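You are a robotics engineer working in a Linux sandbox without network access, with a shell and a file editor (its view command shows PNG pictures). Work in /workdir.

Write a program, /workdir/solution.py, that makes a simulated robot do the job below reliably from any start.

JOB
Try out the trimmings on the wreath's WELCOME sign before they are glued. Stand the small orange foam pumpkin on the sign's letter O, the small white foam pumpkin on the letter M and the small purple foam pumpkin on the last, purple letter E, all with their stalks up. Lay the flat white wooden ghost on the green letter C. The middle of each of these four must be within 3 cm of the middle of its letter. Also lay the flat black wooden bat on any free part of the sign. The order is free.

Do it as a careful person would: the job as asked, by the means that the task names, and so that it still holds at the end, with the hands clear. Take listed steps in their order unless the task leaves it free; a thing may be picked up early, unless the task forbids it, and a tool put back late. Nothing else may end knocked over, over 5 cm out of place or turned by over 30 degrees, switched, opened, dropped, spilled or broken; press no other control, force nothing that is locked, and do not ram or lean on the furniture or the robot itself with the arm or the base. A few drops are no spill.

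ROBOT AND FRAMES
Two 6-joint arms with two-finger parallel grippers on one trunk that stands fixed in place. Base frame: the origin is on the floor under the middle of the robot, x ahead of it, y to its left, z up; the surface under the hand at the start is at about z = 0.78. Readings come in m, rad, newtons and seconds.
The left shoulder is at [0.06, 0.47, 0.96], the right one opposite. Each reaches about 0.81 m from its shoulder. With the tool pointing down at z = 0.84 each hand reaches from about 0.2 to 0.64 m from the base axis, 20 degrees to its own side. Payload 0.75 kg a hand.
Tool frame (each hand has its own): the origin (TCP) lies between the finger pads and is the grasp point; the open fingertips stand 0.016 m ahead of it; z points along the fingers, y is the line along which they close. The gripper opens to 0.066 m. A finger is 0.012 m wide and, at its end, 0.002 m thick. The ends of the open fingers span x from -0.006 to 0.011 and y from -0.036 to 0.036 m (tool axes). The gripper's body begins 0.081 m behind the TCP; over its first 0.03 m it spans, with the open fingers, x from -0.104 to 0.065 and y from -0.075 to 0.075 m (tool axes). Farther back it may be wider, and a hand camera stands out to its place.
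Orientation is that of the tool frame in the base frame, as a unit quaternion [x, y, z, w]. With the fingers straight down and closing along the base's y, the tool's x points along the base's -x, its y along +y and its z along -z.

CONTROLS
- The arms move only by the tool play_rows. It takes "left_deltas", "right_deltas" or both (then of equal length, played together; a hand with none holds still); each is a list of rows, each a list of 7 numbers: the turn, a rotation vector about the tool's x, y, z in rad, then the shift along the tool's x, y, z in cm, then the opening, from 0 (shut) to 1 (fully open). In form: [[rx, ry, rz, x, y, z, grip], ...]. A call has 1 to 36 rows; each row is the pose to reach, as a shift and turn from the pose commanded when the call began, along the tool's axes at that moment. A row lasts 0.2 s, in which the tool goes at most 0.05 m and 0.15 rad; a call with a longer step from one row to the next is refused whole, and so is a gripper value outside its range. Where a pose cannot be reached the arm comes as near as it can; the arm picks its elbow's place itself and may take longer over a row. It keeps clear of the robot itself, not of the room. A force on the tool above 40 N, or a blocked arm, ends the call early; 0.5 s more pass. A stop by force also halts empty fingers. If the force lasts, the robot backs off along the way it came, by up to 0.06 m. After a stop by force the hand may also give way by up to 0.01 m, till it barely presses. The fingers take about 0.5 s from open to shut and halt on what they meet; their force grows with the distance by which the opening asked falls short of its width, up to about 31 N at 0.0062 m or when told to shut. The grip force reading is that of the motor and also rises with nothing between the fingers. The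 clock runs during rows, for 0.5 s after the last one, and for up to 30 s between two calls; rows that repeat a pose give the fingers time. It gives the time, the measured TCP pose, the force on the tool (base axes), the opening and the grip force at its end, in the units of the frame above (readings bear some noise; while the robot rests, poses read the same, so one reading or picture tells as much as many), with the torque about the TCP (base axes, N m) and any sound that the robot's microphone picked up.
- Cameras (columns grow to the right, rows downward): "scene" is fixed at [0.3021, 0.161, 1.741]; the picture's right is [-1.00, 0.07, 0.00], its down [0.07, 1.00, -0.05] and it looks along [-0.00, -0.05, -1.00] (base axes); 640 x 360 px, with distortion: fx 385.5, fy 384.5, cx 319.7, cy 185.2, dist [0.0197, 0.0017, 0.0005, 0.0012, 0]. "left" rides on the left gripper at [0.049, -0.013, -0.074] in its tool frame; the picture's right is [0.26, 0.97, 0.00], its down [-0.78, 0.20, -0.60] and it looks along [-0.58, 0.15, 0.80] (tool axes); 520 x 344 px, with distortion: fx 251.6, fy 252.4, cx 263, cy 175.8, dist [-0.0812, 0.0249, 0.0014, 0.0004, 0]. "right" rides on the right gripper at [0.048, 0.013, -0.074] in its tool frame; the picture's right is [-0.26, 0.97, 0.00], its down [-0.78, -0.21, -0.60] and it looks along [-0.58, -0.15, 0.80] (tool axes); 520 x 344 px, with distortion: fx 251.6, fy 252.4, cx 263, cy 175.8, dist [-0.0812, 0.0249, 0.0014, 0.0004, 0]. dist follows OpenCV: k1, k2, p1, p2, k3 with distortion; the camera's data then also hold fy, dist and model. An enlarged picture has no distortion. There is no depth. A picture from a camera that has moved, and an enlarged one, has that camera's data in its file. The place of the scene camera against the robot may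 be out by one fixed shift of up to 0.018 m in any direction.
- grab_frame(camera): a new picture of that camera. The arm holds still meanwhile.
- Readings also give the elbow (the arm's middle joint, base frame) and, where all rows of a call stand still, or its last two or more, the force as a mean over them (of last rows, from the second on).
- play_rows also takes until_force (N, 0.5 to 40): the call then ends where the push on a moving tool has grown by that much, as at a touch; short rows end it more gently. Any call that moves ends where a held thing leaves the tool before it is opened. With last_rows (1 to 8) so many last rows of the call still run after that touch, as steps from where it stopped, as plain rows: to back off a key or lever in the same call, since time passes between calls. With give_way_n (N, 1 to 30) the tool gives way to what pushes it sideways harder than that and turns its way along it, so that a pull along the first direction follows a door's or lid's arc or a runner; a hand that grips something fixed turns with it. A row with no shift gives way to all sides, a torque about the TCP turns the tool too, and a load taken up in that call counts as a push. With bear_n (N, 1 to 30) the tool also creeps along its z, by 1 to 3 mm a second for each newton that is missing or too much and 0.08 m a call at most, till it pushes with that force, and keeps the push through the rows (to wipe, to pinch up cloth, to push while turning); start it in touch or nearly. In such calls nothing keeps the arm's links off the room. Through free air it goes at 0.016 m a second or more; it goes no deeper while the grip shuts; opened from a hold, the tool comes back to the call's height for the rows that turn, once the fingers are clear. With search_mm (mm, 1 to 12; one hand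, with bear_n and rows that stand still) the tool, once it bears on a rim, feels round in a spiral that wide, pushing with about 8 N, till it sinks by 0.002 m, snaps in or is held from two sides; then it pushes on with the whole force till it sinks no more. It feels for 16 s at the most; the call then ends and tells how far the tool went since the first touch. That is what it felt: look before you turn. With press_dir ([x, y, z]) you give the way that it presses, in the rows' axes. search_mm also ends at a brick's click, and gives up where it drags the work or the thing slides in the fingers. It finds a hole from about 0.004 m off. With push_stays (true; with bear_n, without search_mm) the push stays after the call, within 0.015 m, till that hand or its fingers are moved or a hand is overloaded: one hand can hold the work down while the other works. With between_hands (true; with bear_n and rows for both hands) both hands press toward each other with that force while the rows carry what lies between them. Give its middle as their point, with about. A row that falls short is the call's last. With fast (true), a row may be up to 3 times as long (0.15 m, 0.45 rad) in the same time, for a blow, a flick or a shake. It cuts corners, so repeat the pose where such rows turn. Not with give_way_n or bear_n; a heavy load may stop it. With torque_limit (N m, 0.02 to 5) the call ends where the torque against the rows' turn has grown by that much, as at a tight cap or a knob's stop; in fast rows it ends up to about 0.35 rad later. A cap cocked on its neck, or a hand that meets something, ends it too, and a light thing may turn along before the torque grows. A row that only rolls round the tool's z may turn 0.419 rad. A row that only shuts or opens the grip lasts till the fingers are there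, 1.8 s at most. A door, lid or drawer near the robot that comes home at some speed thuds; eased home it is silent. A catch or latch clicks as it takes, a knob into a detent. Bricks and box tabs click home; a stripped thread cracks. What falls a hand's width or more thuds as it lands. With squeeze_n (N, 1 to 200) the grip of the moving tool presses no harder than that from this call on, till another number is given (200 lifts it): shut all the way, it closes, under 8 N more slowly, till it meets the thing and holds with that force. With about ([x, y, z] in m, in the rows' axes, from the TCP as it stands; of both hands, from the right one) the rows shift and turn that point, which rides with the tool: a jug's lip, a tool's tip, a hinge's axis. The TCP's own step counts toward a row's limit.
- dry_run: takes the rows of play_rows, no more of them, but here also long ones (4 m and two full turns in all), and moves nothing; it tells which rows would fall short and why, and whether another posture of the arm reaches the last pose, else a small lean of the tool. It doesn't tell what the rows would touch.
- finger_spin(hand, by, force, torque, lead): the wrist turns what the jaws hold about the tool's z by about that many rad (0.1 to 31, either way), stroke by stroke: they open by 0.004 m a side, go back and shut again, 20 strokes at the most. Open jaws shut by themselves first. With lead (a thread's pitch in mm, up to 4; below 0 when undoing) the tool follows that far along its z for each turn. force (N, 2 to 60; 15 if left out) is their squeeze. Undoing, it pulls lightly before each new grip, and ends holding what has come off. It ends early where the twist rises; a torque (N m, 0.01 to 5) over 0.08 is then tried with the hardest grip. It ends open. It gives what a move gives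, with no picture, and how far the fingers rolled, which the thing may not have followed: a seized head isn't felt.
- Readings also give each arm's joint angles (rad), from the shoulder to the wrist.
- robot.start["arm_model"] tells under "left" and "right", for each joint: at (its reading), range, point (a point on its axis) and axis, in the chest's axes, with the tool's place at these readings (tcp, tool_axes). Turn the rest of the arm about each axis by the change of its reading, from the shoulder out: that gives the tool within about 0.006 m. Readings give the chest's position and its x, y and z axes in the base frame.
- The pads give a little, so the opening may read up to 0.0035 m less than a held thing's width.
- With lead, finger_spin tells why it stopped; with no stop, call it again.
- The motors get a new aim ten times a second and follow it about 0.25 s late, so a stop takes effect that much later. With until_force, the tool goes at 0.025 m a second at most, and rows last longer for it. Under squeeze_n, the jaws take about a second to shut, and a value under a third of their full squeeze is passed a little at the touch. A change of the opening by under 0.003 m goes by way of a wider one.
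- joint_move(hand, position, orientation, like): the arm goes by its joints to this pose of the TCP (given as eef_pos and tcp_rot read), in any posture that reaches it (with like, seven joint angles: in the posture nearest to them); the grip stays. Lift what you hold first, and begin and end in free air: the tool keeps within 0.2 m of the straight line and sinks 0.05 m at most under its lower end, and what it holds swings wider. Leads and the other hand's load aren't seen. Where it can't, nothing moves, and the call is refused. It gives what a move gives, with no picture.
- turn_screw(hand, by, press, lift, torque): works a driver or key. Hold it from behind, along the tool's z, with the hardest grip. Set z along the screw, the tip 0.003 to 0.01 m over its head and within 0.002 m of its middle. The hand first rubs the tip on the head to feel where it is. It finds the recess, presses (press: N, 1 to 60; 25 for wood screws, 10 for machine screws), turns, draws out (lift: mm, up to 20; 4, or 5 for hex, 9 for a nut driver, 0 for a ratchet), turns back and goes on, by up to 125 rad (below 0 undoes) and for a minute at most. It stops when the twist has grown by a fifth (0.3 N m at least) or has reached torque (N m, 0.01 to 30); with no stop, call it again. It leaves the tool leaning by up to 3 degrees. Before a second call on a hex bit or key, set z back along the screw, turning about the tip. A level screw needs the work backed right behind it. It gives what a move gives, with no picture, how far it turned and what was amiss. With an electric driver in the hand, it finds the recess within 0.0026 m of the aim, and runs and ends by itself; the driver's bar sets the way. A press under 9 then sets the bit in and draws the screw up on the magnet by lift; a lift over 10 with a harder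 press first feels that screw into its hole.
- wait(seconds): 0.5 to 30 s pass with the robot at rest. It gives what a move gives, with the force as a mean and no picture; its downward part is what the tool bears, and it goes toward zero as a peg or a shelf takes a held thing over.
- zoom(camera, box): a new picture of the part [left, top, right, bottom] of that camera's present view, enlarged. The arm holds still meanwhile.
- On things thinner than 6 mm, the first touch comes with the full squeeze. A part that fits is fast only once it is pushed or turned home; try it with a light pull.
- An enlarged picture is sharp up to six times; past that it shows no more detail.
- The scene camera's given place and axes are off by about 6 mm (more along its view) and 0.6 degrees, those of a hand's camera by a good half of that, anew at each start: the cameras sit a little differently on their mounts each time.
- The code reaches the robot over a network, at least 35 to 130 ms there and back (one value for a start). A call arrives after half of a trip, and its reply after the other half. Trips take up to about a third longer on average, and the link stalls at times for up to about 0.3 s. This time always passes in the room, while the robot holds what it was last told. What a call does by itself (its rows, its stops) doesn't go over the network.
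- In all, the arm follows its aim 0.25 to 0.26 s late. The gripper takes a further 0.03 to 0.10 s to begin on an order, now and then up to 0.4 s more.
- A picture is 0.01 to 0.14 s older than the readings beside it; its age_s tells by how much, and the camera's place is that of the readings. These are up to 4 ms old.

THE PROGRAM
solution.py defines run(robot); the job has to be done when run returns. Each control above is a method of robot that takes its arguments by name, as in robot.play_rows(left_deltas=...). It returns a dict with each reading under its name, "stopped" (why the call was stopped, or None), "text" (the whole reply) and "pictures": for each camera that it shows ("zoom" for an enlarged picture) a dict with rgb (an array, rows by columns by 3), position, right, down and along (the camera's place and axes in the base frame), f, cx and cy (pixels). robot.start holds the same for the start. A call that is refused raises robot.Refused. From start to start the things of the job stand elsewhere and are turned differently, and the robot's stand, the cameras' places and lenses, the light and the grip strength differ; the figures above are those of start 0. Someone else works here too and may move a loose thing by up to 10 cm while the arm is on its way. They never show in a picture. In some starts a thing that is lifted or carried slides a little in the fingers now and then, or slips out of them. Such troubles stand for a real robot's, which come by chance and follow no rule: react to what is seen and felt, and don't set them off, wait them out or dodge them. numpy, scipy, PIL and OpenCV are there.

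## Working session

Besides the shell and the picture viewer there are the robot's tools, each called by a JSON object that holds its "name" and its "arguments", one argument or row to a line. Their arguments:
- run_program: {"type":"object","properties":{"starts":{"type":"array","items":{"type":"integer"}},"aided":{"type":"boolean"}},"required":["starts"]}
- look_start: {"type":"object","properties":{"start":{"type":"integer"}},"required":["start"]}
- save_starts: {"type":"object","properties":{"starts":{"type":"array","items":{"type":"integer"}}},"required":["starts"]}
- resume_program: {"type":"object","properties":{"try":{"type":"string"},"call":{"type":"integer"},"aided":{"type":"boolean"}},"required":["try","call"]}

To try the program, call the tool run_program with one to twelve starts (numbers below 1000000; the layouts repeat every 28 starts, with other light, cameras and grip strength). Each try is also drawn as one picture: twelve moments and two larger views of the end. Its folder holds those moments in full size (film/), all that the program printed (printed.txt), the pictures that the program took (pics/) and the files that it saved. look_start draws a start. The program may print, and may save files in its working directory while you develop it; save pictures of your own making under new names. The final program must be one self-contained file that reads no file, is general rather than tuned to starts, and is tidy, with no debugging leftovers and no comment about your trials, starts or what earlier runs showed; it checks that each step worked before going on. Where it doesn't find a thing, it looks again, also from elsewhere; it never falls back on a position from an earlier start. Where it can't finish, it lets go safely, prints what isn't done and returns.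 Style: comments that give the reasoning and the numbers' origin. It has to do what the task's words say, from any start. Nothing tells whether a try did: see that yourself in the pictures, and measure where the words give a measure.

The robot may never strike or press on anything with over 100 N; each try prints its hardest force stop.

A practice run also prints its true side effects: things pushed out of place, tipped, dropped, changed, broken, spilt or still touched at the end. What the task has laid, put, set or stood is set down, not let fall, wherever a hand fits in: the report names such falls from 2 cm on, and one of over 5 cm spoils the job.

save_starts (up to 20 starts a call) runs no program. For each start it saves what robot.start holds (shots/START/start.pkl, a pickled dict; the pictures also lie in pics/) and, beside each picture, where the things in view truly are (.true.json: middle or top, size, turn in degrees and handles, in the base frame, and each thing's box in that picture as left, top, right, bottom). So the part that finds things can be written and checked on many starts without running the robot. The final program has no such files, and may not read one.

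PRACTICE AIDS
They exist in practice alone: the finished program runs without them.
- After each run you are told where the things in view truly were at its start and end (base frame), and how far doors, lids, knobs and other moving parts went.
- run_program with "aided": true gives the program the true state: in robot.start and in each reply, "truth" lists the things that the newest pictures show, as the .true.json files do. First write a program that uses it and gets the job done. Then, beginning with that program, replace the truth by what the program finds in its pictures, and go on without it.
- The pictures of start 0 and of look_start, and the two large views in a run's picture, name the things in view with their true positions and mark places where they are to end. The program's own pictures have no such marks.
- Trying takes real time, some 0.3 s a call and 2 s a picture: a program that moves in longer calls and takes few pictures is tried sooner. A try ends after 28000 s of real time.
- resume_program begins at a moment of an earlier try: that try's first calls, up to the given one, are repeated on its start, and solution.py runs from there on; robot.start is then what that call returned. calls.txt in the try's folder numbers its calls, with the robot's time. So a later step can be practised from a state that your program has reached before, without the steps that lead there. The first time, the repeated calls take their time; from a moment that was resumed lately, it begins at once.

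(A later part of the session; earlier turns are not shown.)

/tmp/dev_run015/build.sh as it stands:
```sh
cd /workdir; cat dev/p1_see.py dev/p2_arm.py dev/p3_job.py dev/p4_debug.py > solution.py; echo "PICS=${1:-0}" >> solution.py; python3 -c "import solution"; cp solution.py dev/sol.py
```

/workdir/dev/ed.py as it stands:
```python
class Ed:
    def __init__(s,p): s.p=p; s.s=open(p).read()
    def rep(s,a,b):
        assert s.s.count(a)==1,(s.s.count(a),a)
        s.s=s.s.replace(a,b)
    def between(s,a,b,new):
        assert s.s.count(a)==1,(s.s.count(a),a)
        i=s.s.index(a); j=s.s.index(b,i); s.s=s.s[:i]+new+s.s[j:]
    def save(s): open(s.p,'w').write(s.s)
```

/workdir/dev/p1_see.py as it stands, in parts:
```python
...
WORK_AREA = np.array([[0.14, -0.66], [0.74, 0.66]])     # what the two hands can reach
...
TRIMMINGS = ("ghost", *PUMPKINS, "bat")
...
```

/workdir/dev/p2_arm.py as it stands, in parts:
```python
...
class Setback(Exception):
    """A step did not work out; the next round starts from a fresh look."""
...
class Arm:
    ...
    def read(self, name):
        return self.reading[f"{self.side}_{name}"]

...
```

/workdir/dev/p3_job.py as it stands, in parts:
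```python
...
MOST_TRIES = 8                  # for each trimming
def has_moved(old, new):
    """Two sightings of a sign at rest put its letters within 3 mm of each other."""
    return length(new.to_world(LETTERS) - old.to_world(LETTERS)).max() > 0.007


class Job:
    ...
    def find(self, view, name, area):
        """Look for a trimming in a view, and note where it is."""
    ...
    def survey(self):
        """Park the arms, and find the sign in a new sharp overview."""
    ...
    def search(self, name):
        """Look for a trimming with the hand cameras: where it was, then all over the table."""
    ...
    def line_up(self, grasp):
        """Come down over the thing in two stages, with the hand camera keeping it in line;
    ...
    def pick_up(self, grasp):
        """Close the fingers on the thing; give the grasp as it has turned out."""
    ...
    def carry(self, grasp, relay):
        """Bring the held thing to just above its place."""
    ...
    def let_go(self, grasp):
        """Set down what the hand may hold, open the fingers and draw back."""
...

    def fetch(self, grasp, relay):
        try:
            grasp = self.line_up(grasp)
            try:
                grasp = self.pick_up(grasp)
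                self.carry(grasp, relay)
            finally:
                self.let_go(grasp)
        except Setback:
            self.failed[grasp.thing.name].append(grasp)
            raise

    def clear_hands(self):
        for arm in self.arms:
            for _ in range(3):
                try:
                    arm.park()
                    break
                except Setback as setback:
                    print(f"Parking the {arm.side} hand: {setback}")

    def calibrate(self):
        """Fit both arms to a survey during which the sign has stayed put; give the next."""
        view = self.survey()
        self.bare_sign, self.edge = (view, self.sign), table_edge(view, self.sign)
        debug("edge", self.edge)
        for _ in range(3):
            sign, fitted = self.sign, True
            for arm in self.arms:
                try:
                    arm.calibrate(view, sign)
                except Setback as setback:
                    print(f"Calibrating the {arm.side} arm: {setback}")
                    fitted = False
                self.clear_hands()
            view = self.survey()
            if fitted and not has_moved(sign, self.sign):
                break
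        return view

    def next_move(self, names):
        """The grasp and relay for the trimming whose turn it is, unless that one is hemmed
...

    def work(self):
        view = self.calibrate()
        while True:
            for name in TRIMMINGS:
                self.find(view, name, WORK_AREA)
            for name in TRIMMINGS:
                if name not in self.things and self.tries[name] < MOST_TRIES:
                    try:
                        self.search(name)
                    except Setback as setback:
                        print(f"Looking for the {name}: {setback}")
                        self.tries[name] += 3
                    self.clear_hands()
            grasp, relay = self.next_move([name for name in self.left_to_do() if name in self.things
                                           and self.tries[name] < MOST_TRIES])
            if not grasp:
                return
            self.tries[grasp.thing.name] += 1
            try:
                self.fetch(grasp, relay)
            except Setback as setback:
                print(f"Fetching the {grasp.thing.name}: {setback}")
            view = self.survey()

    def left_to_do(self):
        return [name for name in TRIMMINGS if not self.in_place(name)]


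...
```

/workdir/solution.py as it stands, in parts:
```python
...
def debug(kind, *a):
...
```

```bash
cd /workdir; python3 - <<'E'
import sys; sys.path.insert(0,'dev')
from ed import Ed
e=Ed('dev/p3_job.py')
e.rep('''    """Two sightings of a sign at rest put its letters within 3 mm of each other."""''',
'''    """Compare two sightings of the sign; up to 7 mm at its letters may be errors of sight."""''')
e.rep('''            if fitted and not has_moved(sign, self.sign):
                break
        return view
''','''            if fitted and not has_moved(sign, self.sign):
                return view
        raise Setback("the arms cannot be fitted to the survey")
''')
e.between('''    def work(self):''','''    def left_to_do(self):''','''    def take_stock(self, view):
        """Find the trimmings in the survey, and search for those that it does not show."""
        for name in TRIMMINGS:
            self.find(view, name, WORK_AREA)
        for name in TRIMMINGS:
            if name not in self.things and self.tries[name] < MOST_TRIES:
                try:
                    self.search(name)
                except Setback as setback:
                    print(f"Looking for the {name}: {setback}")
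                    self.tries[name] += 3       # which allows for three searches in vain
                self.clear_hands()

    def work(self):
        """Go round by round till all is in place, or what is left is out of reach."""
        view = self.calibrate()
        while True:
            self.take_stock(view)
            wanted = [name for name in self.left_to_do() if self.tries[name] < MOST_TRIES]
            in_sight = [name for name in wanted if name in self.things]
            grasp, relay = self.next_move(in_sight)
            if grasp:
                self.fetch(grasp, relay)
            elif in_sight == wanted:
                return
            view = self.survey()

''')
e.between('''    def fetch(self, grasp, relay):''','''    def clear_hands(self):''','''    def fetch(self, grasp, relay):
        """Move one trimming. However that goes, the hand ends empty and above the things."""
        name = grasp.thing.name
        self.tries[name] += 1
        try:
            grasp = self.line_up(grasp)
            try:
                grasp = self.pick_up(grasp)
                self.carry(grasp, relay)
            finally:
                self.let_go(grasp)
        except Setback as setback:
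            print(f"Fetching the {name}: {setback}")
            self.failed[name].append(grasp)

''')
e.save()
E
cat > dev/final.sh <<'E'
cd /workdir; cat dev/p1_see.py dev/p2_arm.py dev/p3_job.py | grep -v '^ *debug(' > solution.py; python3 -c "import solution"; grep -n debug solution.py; awk 'length>100{print FNR": "length}' solution.py; wc -l solution.py; md5sum solution.py
E
bash dev/build.sh; bash dev/final.sh; python3 -m pyflakes solution.py 2>&1 | head; python3 - <<'E'
import re
s=open('/workdir/solution.py').read()
for n in set(re.findall(r'def (\w+)',s))|set(re.findall(r'\b[A-Z][A-Z_]{2,}\b',s)):
    if len(re.findall(r'\b'+n+r'\b',s))<2: print('unused',n)
E
sed -n '/^# The arms/,/^# The job/p' solution.py
```

```text
1294 solution.py
7023d6cf51983b6d2c9a45d591c1fa09  solution.py
python3.13: No module named pyflakes
unused BORDER_CONSTANT
unused WELCOME
unused INTER_LINEAR
unused INTER_CUBIC
unused CC_STAT_AREA
unused run
unused BORDER_TRANSPARENT
unused INTER_AREA
unused TM_CCOEFF_NORMED
unused INTER_NEAREST
# The arms. An "aim" is [x, y, z, yaw, lean] of the TCP in the survey's frame: the
# fingers point down, leaning forward toward the heading `yaw`, and close level.
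# ---------------------------------------------------------------------------

FULL_OPENING = 0.066
TIP_CORNER = np.array([0.0085, 0.0, 0.016])     # a fingertip's corner on the camera's side
HAND_LENGTH = 0.200             # from wrist to TCP in the arm model
ARM_LENGTH = 0.607              # from shoulder to wrist, with the elbow halfway
# In the last 20 mm of a stretch, the joints' friction reads as a force near the 40 N at
# which the robot stops.
REACH = ARM_LENGTH - 0.020
JOINTS = [0, 1, 3, 4, 5, 6]     # the third of the seven readings is a fixed joint
TRAVEL_HEIGHT = TABLE + 0.13    # the fingertips pass 6 cm above the stalks

# Friction leaves each joint behind its command. These are the measured gaps, for a falling
# and for a rising angle. The shoulder's grow with its load, and are per metre of reach.
LEADS = np.array([[-3, -91, -14, -3, -5, -3], [3, -8, 2, 3, 4, 3]]) / 1000

# What calibration may adjust, with the error to expect in each: the joints' zeros,
# the shoulder's sag per metre of reach, shift and scale of the survey's frame, and
# shift and turn of the hand camera on its mount.
ZEROS, SAG, SHIFT, SCALE = slice(0, 6), 6, slice(7, 10), 10
MOUNT_SHIFT, MOUNT_TURN = slice(11, 14), slice(14, 17)
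SPREAD = np.r_[[0.02] * 3, [0.05] * 3, 0.02, [0.02] * 3, 0.012, [0.004] * 3, [0.006] * 3]


class Setback(Exception):
    """A step did not work out; the next round starts from a fresh look."""


def tool_axes(yaw, lean):
    return Rotation.from_euler("ZY", [yaw, np.pi - lean]).as_matrix()


def pose_gap(goal, pose):
    return np.r_[goal[0] - pose[0], Rotation.from_matrix(goal[1] @ pose[1].T).as_rotvec()]


class Arm:
    def __init__(self, robot, side):
        self.robot, self.side, self.reading = robot, side, robot.start
        self.outward = 1 if side == "left" else -1
        model = robot.start["arm_model"][side]
        self.model = {key: np.array(value) for key, value in model.items()}
        self.chest = np.array(robot.start["chest position"])
        self.errors = np.zeros(len(SPREAD))
        self.command = (np.array(self.read("eef_pos")),
                        Rotation.from_quat(self.read("tcp_rot")).as_matrix())
        self.command_known = False
        self.opening = FULL_OPENING
        self.rising = np.zeros(6, int)          # which way each joint has last moved
        self.trims = np.zeros_like(LEADS)       # what this arm needs beyond the usual leads
        camera, (tcp, axes) = View.of(robot.start["pictures"][side]), self.command
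        self.mount = axes.T @ (camera.position - tcp), axes.T @ camera.axes
        self.beside_fingers = camera.usable

    def read(self, name):
        return self.reading[f"{self.side}_{name}"]

    def joints(self):
        return np.array(self.read("joint angles"))[JOINTS]

    def chain(self, joints):
        """TCP, tool axes and Jacobian by the robot's own model."""
        turn, shift, hinges = np.eye(3), self.chest, []
        for k, angle in zip(JOINTS, joints):
            axis, point = self.model["axis"][k], self.model["point"][k]
            hinges.append((turn @ axis, turn @ point + shift))
            step = cv2.Rodrigues(axis * (angle - self.model["at"][k]))[0]
            turn, shift = turn @ step, shift + turn @ (point - step @ point)
        tcp = turn @ self.model["tcp"] + shift
        axes, points = np.array(hinges).transpose(1, 0, 2)
        return tcp, turn @ self.model["tool_axes"].T, np.c_[np.cross(axes, tcp - points), axes].T

    def overhang(self, joints):
        """The level distance from shoulder to TCP, with which the shoulder's load grows."""
        return length((self.chain(joints)[0] - self.model["point"][1])[:2])

    def tool_pose(self, joints, errors):
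        """Where the tool truly is, in the survey's frame, at these joint readings."""
        joints = joints + errors[ZEROS]
        joints[1] += errors[SAG] * (self.overhang(joints) - 0.45)
        tcp, axes, _ = self.chain(joints)
        return self.in_survey(tcp, errors), axes

    @staticmethod
    def in_survey(point, errors):
        return point + errors[SHIFT] + errors[SCALE] * (point - [0.4, 0, TABLE])

    def camera_pose(self, joints, errors):
        tcp, axes = self.tool_pose(joints, errors)
        return (tcp + axes @ (self.mount[0] + errors[MOUNT_SHIFT]),
                axes @ cv2.Rodrigues(errors[MOUNT_TURN])[0] @ self.mount[1])

    def shoulder(self):
        return self.in_survey(self.chest + self.model["point"][1], self.errors)

    def heading(self, xy):
        """The yaw that points straight away from the shoulder."""
        away = xy - self.shoulder()[:2]
        return np.arctan2(away[..., 1], away[..., 0])

    def aim_at(self, tcp, yaw, lean):
        """An aim whose yaw is within half a turn of the heading, as the wrist's roll is."""
        heading = self.heading(tcp[:2])
        return np.r_[tcp, heading + wrapped(yaw - heading), lean]

    def aim(self):
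        """Where the hand is now."""
        tcp, axes = self.tool_pose(self.joints(), self.errors)
        return self.aim_at(tcp, np.arctan2(-axes[0, 1], axes[1, 1]), np.arcsin(-axes[2, 0]))

    def within_reach(self, aim):
        """The aim, drawn in toward the shoulder if the arm would be stretched too far."""
        wrist = aim[:3] - HAND_LENGTH * tool_axes(*aim[3:])[:, 2] - self.shoulder()
        allowed = np.sqrt(REACH ** 2 - wrist[2] ** 2)
        return aim - np.r_[wrist[:2] * max(0, 1 - allowed / length(wrist[:2])), 0, 0, 0]

    def joints_for(self, aim, joints):
        goal = aim[:3], tool_axes(*aim[3:])
        for _ in range(5):
            gap = pose_gap(goal, self.tool_pose(joints, self.errors))
            jacobian = self.chain(joints)[2]
            damped = jacobian.T @ jacobian + 1e-5 * np.eye(6)
            joints = joints + np.linalg.solve(damped, jacobian.T @ gap)
        return joints

    def call(self, control, **arguments):
        try:
            self.reading = control(**arguments)
        except self.robot.Refused as refusal:
            raise Setback(str(refusal)) from refusal

    def play(self, poses, **options):
        """Command these poses, one a row."""
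        for first in range(0, len(poses), 36):
            batch, (tcp, axes) = poses[first:first + 36], self.command
            rows = [np.r_[Rotation.from_matrix(axes.T @ turn).as_rotvec(),
                          100 * axes.T @ (place - tcp), self.opening / FULL_OPENING].tolist()
                    for place, turn in batch]
            self.call(self.robot.play_rows, **{f"{self.side}_deltas": rows}, **options)
            self.command = batch[-1]
            stopped, text = self.reading["stopped"], self.reading["text"]
            if stopped or "out of reach" in text or "commanded pose is now" in text:
                self.command, self.command_known = self.chain(self.joints())[:2], False
                raise Setback(stopped or "the hand did not get there")

    def move(self, *aims, speed=0.15):
        """Go along straight lines through the aims, slowing down toward the last; give the
        angles by which the joints fall short."""
        corners = np.array([self.aim(), *aims])
        legs = np.diff(corners, axis=0)
        # In rows of 0.2 s. Of a row's 0.15 rad, 0.04 are left for changes of the lead.
        rows = np.maximum(length(legs[:, :3]) / (0.2 * speed), length(legs[:, 3:]) / 0.11)
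        marks = np.r_[0, np.cumsum(rows)]
        to_go = np.r_[0, 0, 0.1, 0.4, np.arange(1, marks[-1])]
        joints = turning_point = self.joints()
        rising, poses = self.rising.copy(), []
        for mark in marks[-1] - to_go[to_go <= marks[-1]][::-1]:
            aim = np.array([np.interp(mark, marks, column) for column in corners.T])
            joints = self.joints_for(self.within_reach(aim), joints)
            under_way = np.abs(joints - turning_point) > 0.002
            rising[under_way] = (joints > turning_point)[under_way]
            turning_point = np.where(under_way, joints, turning_point)
            leads = LEADS * [1, self.overhang(joints), 1, 1, 1, 1] + self.trims
            lead = leads[rising, range(6)]
            if not poses:               # take up the friction first, so all joints start together
                poses = self.steps(self.command, self.chain(self.joints() + lead)[:2])
            poses += self.steps(poses[-1], self.chain(joints + lead)[:2])
        self.play(poses)
        self.rising = rising
        return joints - self.joints()

    @staticmethod
    def steps(start, end):
        """The way between two poses in as many steps as the rows' limits ask for."""
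        gap = pose_gap(end, start)
        count = int(max(length(gap[:3]) / 0.048, length(gap[3:]) / 0.145)) + 1
        return [(start[0] + part[:3], cv2.Rodrigues(part[3:])[0] @ start[1])
                for part in np.outer(np.arange(1, count + 1) / count, gap)]

    def go(self, *aims, within=0.01, speed=0.15):
        """Move through free air, trimming the joints' leads, till the last aim is met."""
        for _ in range(4):
            short = self.move(*aims, speed=speed)
            # Part of each shortfall is chance, so only part of it is taken over.
            self.trims[self.rising, range(6)] += 0.6 * short
            self.trims = np.clip(self.trims, -0.015, 0.015)
            aims = aims[-1:]
            if length((self.within_reach(aims[0]) - self.aim())[:3]) < within:
                return

    def nudge(self, rise):
        self.play([(self.command[0] + [0, 0, rise], self.command[1])] * 2)

    def touch_down(self, lowest):
        """Sink in small steps till the floor stops the hand, and then barely bear on it."""
        # The shoulder gives way by a radian for 450 N m, so the hand is stiffer near it.
        give = length(self.aim()[:2] - self.shoulder()[:2]) ** 2 / 450
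        step = np.clip(6 * give, 0.001, 0.003)
        while self.aim()[2] > lowest:
            before = self.read("eef_pos")[2]
            self.nudge(-step)
            if before - self.read("eef_pos")[2] < step / 3:
                break
        # Friction keeps the push up; the hand would lift off at a reading of -9 N.
        self.nudge(np.clip(self.read("contact_force")[2] + 3, 0, 30) * give)

    def grip(self, opening, **options):
        self.opening = opening
        self.play([self.command] * 4, **options)

    def park(self):
        """Rise, and swing out to the side, clear of the scene camera's view."""
        here = self.aim()
        if here[2] < TRAVEL_HEIGHT:
            self.go(np.r_[here[:2], TRAVEL_HEIGHT + 0.02, here[3:]], within=0.03)
        if not self.command_known:
            # Rows count from the commanded pose, which no reading tells; this sets it.
            tcp, axes = self.chain(self.joints())[:2]
            self.call(self.robot.joint_move, hand=self.side, position=tcp.tolist(),
                      orientation=Rotation.from_matrix(axes).as_quat().tolist(),
                      like=list(self.read("joint angles")))
            self.command, self.command_known = (tcp, axes), True
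        self.opening = FULL_OPENING
        if not self.parked():
            side = self.outward
            self.move(self.gate(), np.array([0.22, 0.70 * side, 1.0, 45 * DEG * side, 0]))

    def parked(self):
        return abs(self.read("eef_pos")[1]) > 0.65 and self.read("eef_pos")[0] < 0.28

    def gate(self):
        """An aim in front of the shoulder, by which the hand leaves and enters its park."""
        return np.array([0.35, 0.50 * self.outward, 0.98, 0, 0])

    def travel(self, aim, within):
        """Bring the empty hand to an aim from above."""
        here = self.aim()
        risen = np.r_[here[:2], max(here[2], TRAVEL_HEIGHT), here[3:]]
        above = np.r_[aim[:2], max(aim[2] + 0.02, TRAVEL_HEIGHT), aim[3:]]
        self.go(self.gate() if self.parked() else risen, above, aim, within=within)

    def look(self):
        picture = self.robot.grab_frame(camera=self.side)["pictures"][self.side]
        position, axes = self.camera_pose(self.joints(), self.errors)
        return replace(View.of(picture), position=position, axes=axes, usable=self.beside_fingers)

    def tip_pixels(self, view, errors, beyond=0.0):
        """Where the open fingertips' corners, or points just beyond, belong in the picture."""
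        corners = TIP_CORNER + [[beyond, side * (FULL_OPENING / 2 - beyond), beyond / 2]
                                for side in (-1, 1)]
        return replace(view, position=self.mount[0] + errors[MOUNT_SHIFT],
                       axes=cv2.Rodrigues(errors[MOUNT_TURN])[0] @ self.mount[1]).project(corners)

    def find_fingers(self, views):
        """Mask the open fingers, which are black in every view; give their corners' pixels."""
        dark = np.max([blurred(view.rgb.max(axis=2), 0.7) for view in views], axis=0) < 80
        _, labels, stats, _ = cv2.connectedComponentsWithStats(dark.astype(np.uint8))
        fingers = dark & (stats[:, cv2.CC_STAT_AREA] > 2000)[labels]
        self.beside_fingers = 1 - cv2.dilate(fingers.astype(np.uint8), np.ones((7, 7)))
        pixels, corners = np.argwhere(fingers)[:, ::-1], []
        guesses = [self.tip_pixels(views[0], 0 * SPREAD, beyond) for beyond in (0, 0.001)]
        for guess, outside in zip(*guesses):
            near = pixels[length(pixels - guess) < 50]
            corners.append(near[(near @ (outside - guess)).argmax()] if len(near) else guess)
        return np.array(corners)

    def calibrate(self, survey, sign):
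        """Look at the sign in several postures and fit the arm's errors to those views."""
        along = sorted((sign.to_world([u, 0]) for u in (-0.17, -0.06, 0.06, 0.17)),
                       key=lambda xy: length(xy - self.shoulder()[:2]))
        start = View.of(self.robot.start["pictures"][self.side])
        sightings = []

        def misfit(errors, tips):
            # Backlash leaves about 1 mm and 4 mrad in each view; a corner is good to a pixel.
            gaps = [pose_gap(pose, self.camera_pose(joints, errors)) / np.repeat([0.001, 0.004], 3)
                    for joints, pose in sightings]
            return np.r_[np.ravel(gaps), np.ravel(self.tip_pixels(start, errors) - tips),
                         errors / SPREAD]

        # Each posture: the spot looked at, the yaw off the heading, and the lean. The second
        # set is needed only if fewer than four views agree.
        for postures in (((0, 0, 0), (0, -55, 0), (2, 0, 20), (1, 60, 0)),
< truncated lines 299-308 >
...(replace(view, usable=self.beside_fingers), survey, sign)
                if view:
                    sightings.append((joints, (view.position, view.axes)))
            fit = least_squares(misfit, self.errors, loss="soft_l1", f_scale=2, x_scale=SPREAD,
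                                args=(tips,))
            self.errors = fit.x
            if (np.abs(fit.fun[:6 * len(sightings)]).reshape(-1, 6).max(axis=1) < 3).sum() >= 4:
                return
        if len(sightings) < 2:
            raise Setback(f"the {self.side} hand's pictures do not match the survey")


# ---------------------------------------------------------------------------
# Planning. Costs weigh awkwardness: 1 is a slight drawback, 10 a likely collision.
# ---------------------------------------------------------------------------

# Pinches of the flat things between opposite sides of their outlines, the surest first:
# the middle in mm, the closing direction in degrees and the width in mm. Each has its mirror
# image too. Those at the ends serve where a thing lies against the edge of the sign.
PINCHES = {
    "ghost": [((0, -17), 0, 41),        # waist
              ((7, 12), -38, 46),       # crown and arm
              ((0, 16), 0, 33),         # head
              ((24, -12), 85, 39)],     # arm and hem
    "bat": [((0, 0), 90, 36),           # ears and tail
            ((20, 2), 90, 32),          # wing
            ((30, -4), 42, 27)],        # wing tip
}
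HOVER = 0.07                    # backed off this far, the fingertips are clear of any stalk
DECK_FRONT, DECK_TOP = 0.174, 0.834     # of the plate that carries the arms
# A hand that points straight down cannot reach the far letters. With a pumpkin it keeps
# one lean from pick to place, so that the stalk stays up. On a flat thing, tips that lean
# by over 10 degrees find no hold: it is taken upright and put down with one edge first.
LEANS = np.arange(0, 41, 5) * DEG
PINCH_LEANS, TILTS = LEANS[:2], LEANS[:6]
YAWS = np.arange(-180, 180, 10) * DEG
DETOUR = 2                      # the cost of handling a thing twice


@dataclass
class Grasp:
    """A way for an arm to take a thing."""
    arm: Arm
    thing: Thing
    aim: np.ndarray
    width: float

    @property
    def opening(self):
        """Leaves 7 mm a side for errors of aim, or more round a pumpkin."""
        return self.width + 0.014 if self.thing.name in PINCHES else FULL_OPENING

    def load(self, yaw, lean):
        """The held thing's footprint, its middle first, from the TCP of a hand turned so."""
        foot = lifted(np.vstack([self.thing.xy, self.thing.rim()]), self.thing.floor)
        if self.thing.name in PUMPKINS:     # round enough to be the same at any tilt
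            lean = self.aim[4]
        return (foot - self.aim[:3]) @ tool_axes(*self.aim[3:]) @ tool_axes(yaw, lean).T

    def tips(self):
        """The places of the opened fingertips' corners."""
        points = hand_points(self.opening)
        return (self.aim[:3] + points[points[:, 2] > 0.015] @ tool_axes(*self.aim[3:]).T)[:, :2]

    def leans(self):
        """The leans with which the thing can be put down."""
        if self.thing.name in PINCHES:
            return self.aim[4] + TILTS
        if not self.thing.tilt:
            return [self.aim[4]]
        # Leaning on raises a stalk that points ahead, straightening up one that points back.
        # The whole range of leans takes a tipped pumpkin from one of its rests to the next.
        return [LEANS[-1] if np.cos(self.thing.yaw - self.aim[3]) > 0 else LEANS[0]]

    def parked_at(self, place):
        """The thing as it will be once it is put down on the table with this aim."""
        return replace(self.thing, xy=place[:2] + self.load(*place[3:])[0, :2],
                       yaw=self.thing.yaw + place[3] - self.aim[3], tilt=0, floor=TABLE)

    def resembles(self, other):
        return (self.arm is other.arm and length(self.aim[:2] - other.aim[:2]) < 0.015
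                and abs(wrapped(self.aim[3] - other.aim[3])) < 20 * DEG)


def grasps(arm, thing, lean):
    """All ways to take the thing with this lean, each with its own cost."""
    if thing.name in PUMPKINS:
        for yaw in YAWS:
            # The tips reach 13 mm past the widest girth and stay 7 mm off the floor.
            middle = np.r_[thing.xy, thing.floor + PUMPKIN_MIDDLE]
            tcp = middle - tool_axes(yaw, lean) @ [0.003, 0, 0.003]
            grasp = Grasp(arm, thing, arm.aim_at(tcp, yaw, lean), 2 * PUMPKIN_RADIUS)
            needed = turned([min(thing.tilt, LEANS[-1]), 0], thing.yaw - yaw)
            yield 6 * length(needed - [grasp.leans()[0] - lean, 0]), grasp
        return
    for rank, ((x, y), direction, width) in enumerate(PINCHES[thing.name]):
        for side, quarter in product((1, -1), (-90, 90)):
            yaw = thing.yaw + (side * direction + quarter) * DEG
            axes, middle = tool_axes(yaw, lean), thing.to_world([side * x / 1000, y / 1000])
            # The very tips hold it, their lowest corners on the floor.
            tcp = np.r_[middle - (axes @ [0.004, 0, 0.015])[:2],
                        thing.floor - (axes @ TIP_CORNER)[2]]
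            yield rank + 5 * lean, Grasp(arm, thing, arm.aim_at(tcp, yaw, lean), width / 1000)


def hand_points(opening):
    """Points on the hand in the tool frame. From its tip a finger grows to 55 by 26 mm
    within 60 mm; behind the fingers come the rail, the camera and the body."""
    points = [(x, side * (opening / 2 + y), 0.016 - 0.06 * t)
              for t in np.linspace(0, 1, 7) for side in (-1, 1)
              for x in (-0.005 - 0.024 * t, 0.002, 0.010 + 0.016 * t)
              for y in (0, 0.003 + 0.023 * t)]
    points += [(x, y, -0.081) for x in (-0.03, 0.02) for y in (-0.075, 0.075)]
    points += [(x, y, z) for x, z in ((0.06, -0.066), (-0.104, -0.081)) for y in (-0.025, 0.025)]
    return np.array(points)


def wrist_bend(wrist, twist, lean):
    """The least angle between forearm and hand as the hand comes to lean, for wrists at these
    places from the shoulder. Where the two line up, the wrist's rolls spin out of control."""
    stretch = length(wrist)
    forearm = np.arcsin(np.minimum(stretch / ARM_LENGTH, 1)) + np.arcsin(wrist[:, 2] / stretch)
    nearest = np.clip(forearm * np.cos(twist), 0, lean)
    return np.hypot(forearm - nearest * np.cos(twist), nearest * np.sin(twist))


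def backed_off(aim, distance):
    return aim - np.r_[distance * tool_axes(*aim[3:])[:, 2], 0, 0]


def crowding(gap, wanted):
    """A cost that is nothing with the wanted room and 10 at a touch."""
    return 10 * np.maximum(0, 1 - gap / wanted) ** 2


def cheapest(options):
    return min(options, key=lambda option: option[0])


@dataclass
class Surroundings:
    """All that the move of one trimming has to respect, and the plans made from it."""
    sign: Thing
    others: list        # the other trimmings
    edge: float         # the x of the table's near edge
    failed: list        # grasps of this trimming that have come to nothing

    def clearance(self, points):
        """For each set of points, its least distance from the other trimmings."""
        gap = np.ones(points.shape[:-1])
        for thing in self.others:
            if thing.name in PUMPKINS:      # with its stalk, a pumpkin about fills a ball
                middle = np.r_[thing.xy, thing.floor + 0.021]
                gap = np.minimum(gap, length(points - middle) - PUMPKIN_RADIUS - 0.002)
            else:                           # a flat thing only hinders what is as low as itself
                low = points[..., 2] < thing.floor + PLY
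                gap = np.minimum(gap, np.where(low, -thing.inset(points[..., :2]), 1))
        return gap.min(axis=-1)

    def floor_room(self, points, floor):
        """How far points lie within the sign's face, or within the bare table."""
        inset = self.sign.inset(points)
        return inset if floor == SIGN_FACE else np.minimum(-inset, points[..., 0] - self.edge)

    def free_room(self, rims, floor):
        """How far each rim keeps from the floor's edges and from the other trimmings."""
        rooms = [self.floor_room(rims, floor)] + [-other.inset(rims) for other in self.others]
        return np.min(rooms, axis=(0, -1))

    def hand_cost(self, grasp, tcps, yaw, lean):
        """How awkward it is to have the opened hand at each of these places."""
        arm, axes = grasp.arm, tool_axes(yaw, lean)
        twist = wrapped(yaw - arm.heading(tcps[:, :2]))
        wrist = tcps + [0, 0, HOVER / 2] - HAND_LENGTH * axes[:, 2] - arm.shoulder()
        hand = tcps[:, None] + hand_points(grasp.opening) @ axes.T
        # The robot keeps its fingers off the deck as if they were fully open.
        wide = tcps[:, None] + hand_points(FULL_OPENING) @ axes.T - arm.errors[SHIFT]
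        off_deck = np.maximum(wide[..., 0] - DECK_FRONT, wide[..., 2] - DECK_TOP).min(axis=-1)
        bend = wrist_bend(wrist - [0, 0, HOVER / 2], twist, lean)
        cost = (0.3 * twist ** 2 + crowding(self.clearance(hand), 0.018) + crowding(off_deck, 0.02)
                + crowding(REACH - length(wrist), 0.035) + crowding(bend, 15 * DEG))
        # Nearer than 0.16 m the hand meets the arm's own base; the wrist rolls 135 degrees
        # either way with room to spare.
        possible = ((length(wrist) < REACH) & (length(wrist[:, :2]) > 0.16)
                    & (np.abs(twist) < 135 * DEG))
        return np.where(possible, cost, np.inf)

    def plan_pick(self, arm, thing, lean, like=None):
        """The cost of the best grasp with this lean, by preference one like `like`, and it."""
        options = []
        for cost, grasp in grasps(arm, thing, lean):
            cost += self.hand_cost(grasp, grasp.aim[None, :3], *grasp.aim[3:])[0]
            cost += sum(grasp.resembles(other) + 0.5 * (other.arm is arm) for other in self.failed)
            if like:
                cost += abs(grasp.aim[3] - like.aim[3]) + 3 * (not grasp.resembles(like))
            if thing.name in PINCHES:
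                # With one tip on the sign and one beside it, a pinch passes over the thing.
                room = self.floor_room(grasp.tips(), thing.floor).min()
                cost += np.interp(room, [-0.015, 0, 0.006], [8, 6, 0])
            options.append((cost, grasp))
        return cheapest(options)

    def plan_place(self, grasp, relay):
        """The cost and aim for putting the thing down: on its letter or a free part of the
        sign, or, if the arm `relay` is to take it on, on the table in front of the sign."""
        name, floor = grasp.thing.name, TABLE if relay else SIGN_FACE
        if relay:
            spots = grid([(self.edge + 0.03, -0.3), (self.sign.xy[0] - 0.07, 0.3)], 0.02)
        elif name in GOALS:
            spots = self.sign.to_world(GOALS[name])
        else:
            spots = self.sign.to_world(grid([(-0.2, -0.03), (0.201, 0.031)], 0.015))
        spots, options = spots.reshape(-1, 2), [(np.inf, None)]
        for yaw, lean in product(YAWS, grasp.leans()) if len(spots) else ():
            load = grasp.load(yaw, lean)
            tcps = lifted(spots - load[0, :2], floor - load[:, 2].min())
            room = self.free_room(tcps[:, None, :2] + load[:, :2], floor)
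            # The letters are so close together that a neighbour's box may just be touched.
            cost = crowding(room, 0.03) if len(spots) > 1 else crowding(room + 0.01, 0.015)
            cost += self.hand_cost(grasp, tcps, yaw, lean)
            cost += 0.1 * abs(wrapped(yaw - grasp.aim[3]))
            # What is let go with one edge down must not drop far with its middle.
            cost += crowding(0.025 - (load[0, 2] - load[:, 2].min()), 0.021)
            if relay:                       # 0.5 m is an easy reach with any lean
                cost += 10 * np.abs(length(spots - relay.shoulder()[:2]) - 0.5)
            options.append((cost.min(), grasp.arm.aim_at(tcps[cost.argmin()], yaw, lean)))
        return cheapest(options)

    def plan_trip(self, arm, thing, relay):
        """The cost, grasp and place of the best way for one arm to move the thing."""
        options = [(np.inf, None, None)]
        for lean in PINCH_LEANS if thing.name in PINCHES else LEANS:
            pick_cost, grasp = self.plan_pick(arm, thing, lean)
            pick_cost += 0 if thing.tilt else 2 * lean + crowding(45 * DEG - lean, 22 * DEG)
            if pick_cost < cheapest(options)[0]:
                place_cost, place = self.plan_place(grasp, relay)
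                options.append((pick_cost + place_cost, grasp, place))
        return cheapest(options)

    def plan_move(self, arms, thing):
        """The cost, the grasp and the relay arm (or None) for a thing's next move. A stop on
        the table serves to change hands, and to set a tipped pumpkin upright."""
        options = [(np.inf, None, None)]
        for relay, arm in product(arms if thing.tilt else (None, *arms), arms):
            if relay and cheapest(options)[0] < DETOUR:
                break
            cost, grasp, place = self.plan_trip(arm, thing, relay)
            if relay and grasp:
                cost += DETOUR + self.plan_trip(relay, grasp.parked_at(place), None)[0]
            options.append((cost, grasp, relay))
        return cheapest(options)

    def plan_carry(self, grasp, start, place):
        """Aims from start to above place. The load keeps low and off the table's edge, so
        that it comes to no harm if it slips. So it goes round the pumpkins, and over them
        only where there is no way round."""
        hand, options = hand_points(grasp.width), []
        parts = np.linspace(0, 1, 25)[:, None]
        line = start + parts * (place - start)
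        loads = np.array([grasp.load(*aim[3:]) for aim in line])
        points = np.concatenate([loads, [hand @ tool_axes(*aim[3:]).T for aim in line]], axis=1)
        shifts = grid(around(np.zeros(2), 0.121), 0.03).reshape(-1, 2)
        for (height, cost), shift in product(((0.03, 0), (0.075, 5)), shifts):
            way = line.copy()
            way[:, :2] += (1 - abs(2 * parts - 1)) * shift
            way[:, 2] = TABLE + height - loads[..., 2].min(axis=1)
            tight = crowding(self.clearance(way[:, None, :3] + points), 0.02)
            # The ends are as tight as they must be; the way between can be chosen.
            cost += tight[1:-1].max() + tight.mean() - max(tight[0], tight[-1])
            cost += length(np.diff(way[:, :2], axis=0)).sum()
            cost += 0.3 * crowding(way[:, 0] - self.edge, 0.05).mean()
            # The wreath lies 0.1 m and more beyond the middle of the sign.
            cost += 100 * max(0, way[12, 0] - max(start[0], place[0], self.sign.xy[0]) - 0.07)
            cost += 100 * length(grasp.arm.within_reach(way[12]) - way[12])
            options.append((cost, way[::12]))
        return cheapest(options)[1]


# ---------------------------------------------------------------------------
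# The job
```

```bash
cd /workdir; bash dev/final.sh; cp solution.py dev/final_v1.py; tail -14 solution.py
```

```text
1294 solution.py
7023d6cf51983b6d2c9a45d591c1fa09  solution.py

    def left_to_do(self):
        return [name for name in TRIMMINGS if not self.in_place(name)]


def run(robot):
    job = Job(robot)
    try:
        job.work()
    except (Setback, robot.Refused) as trouble:
        print(f"Stopping: {trouble}")
        job.clear_hands()
    left = job.left_to_do()
    print("Not in place: " + ", ".join(left) if left else "All five trimmings are in place.")
```

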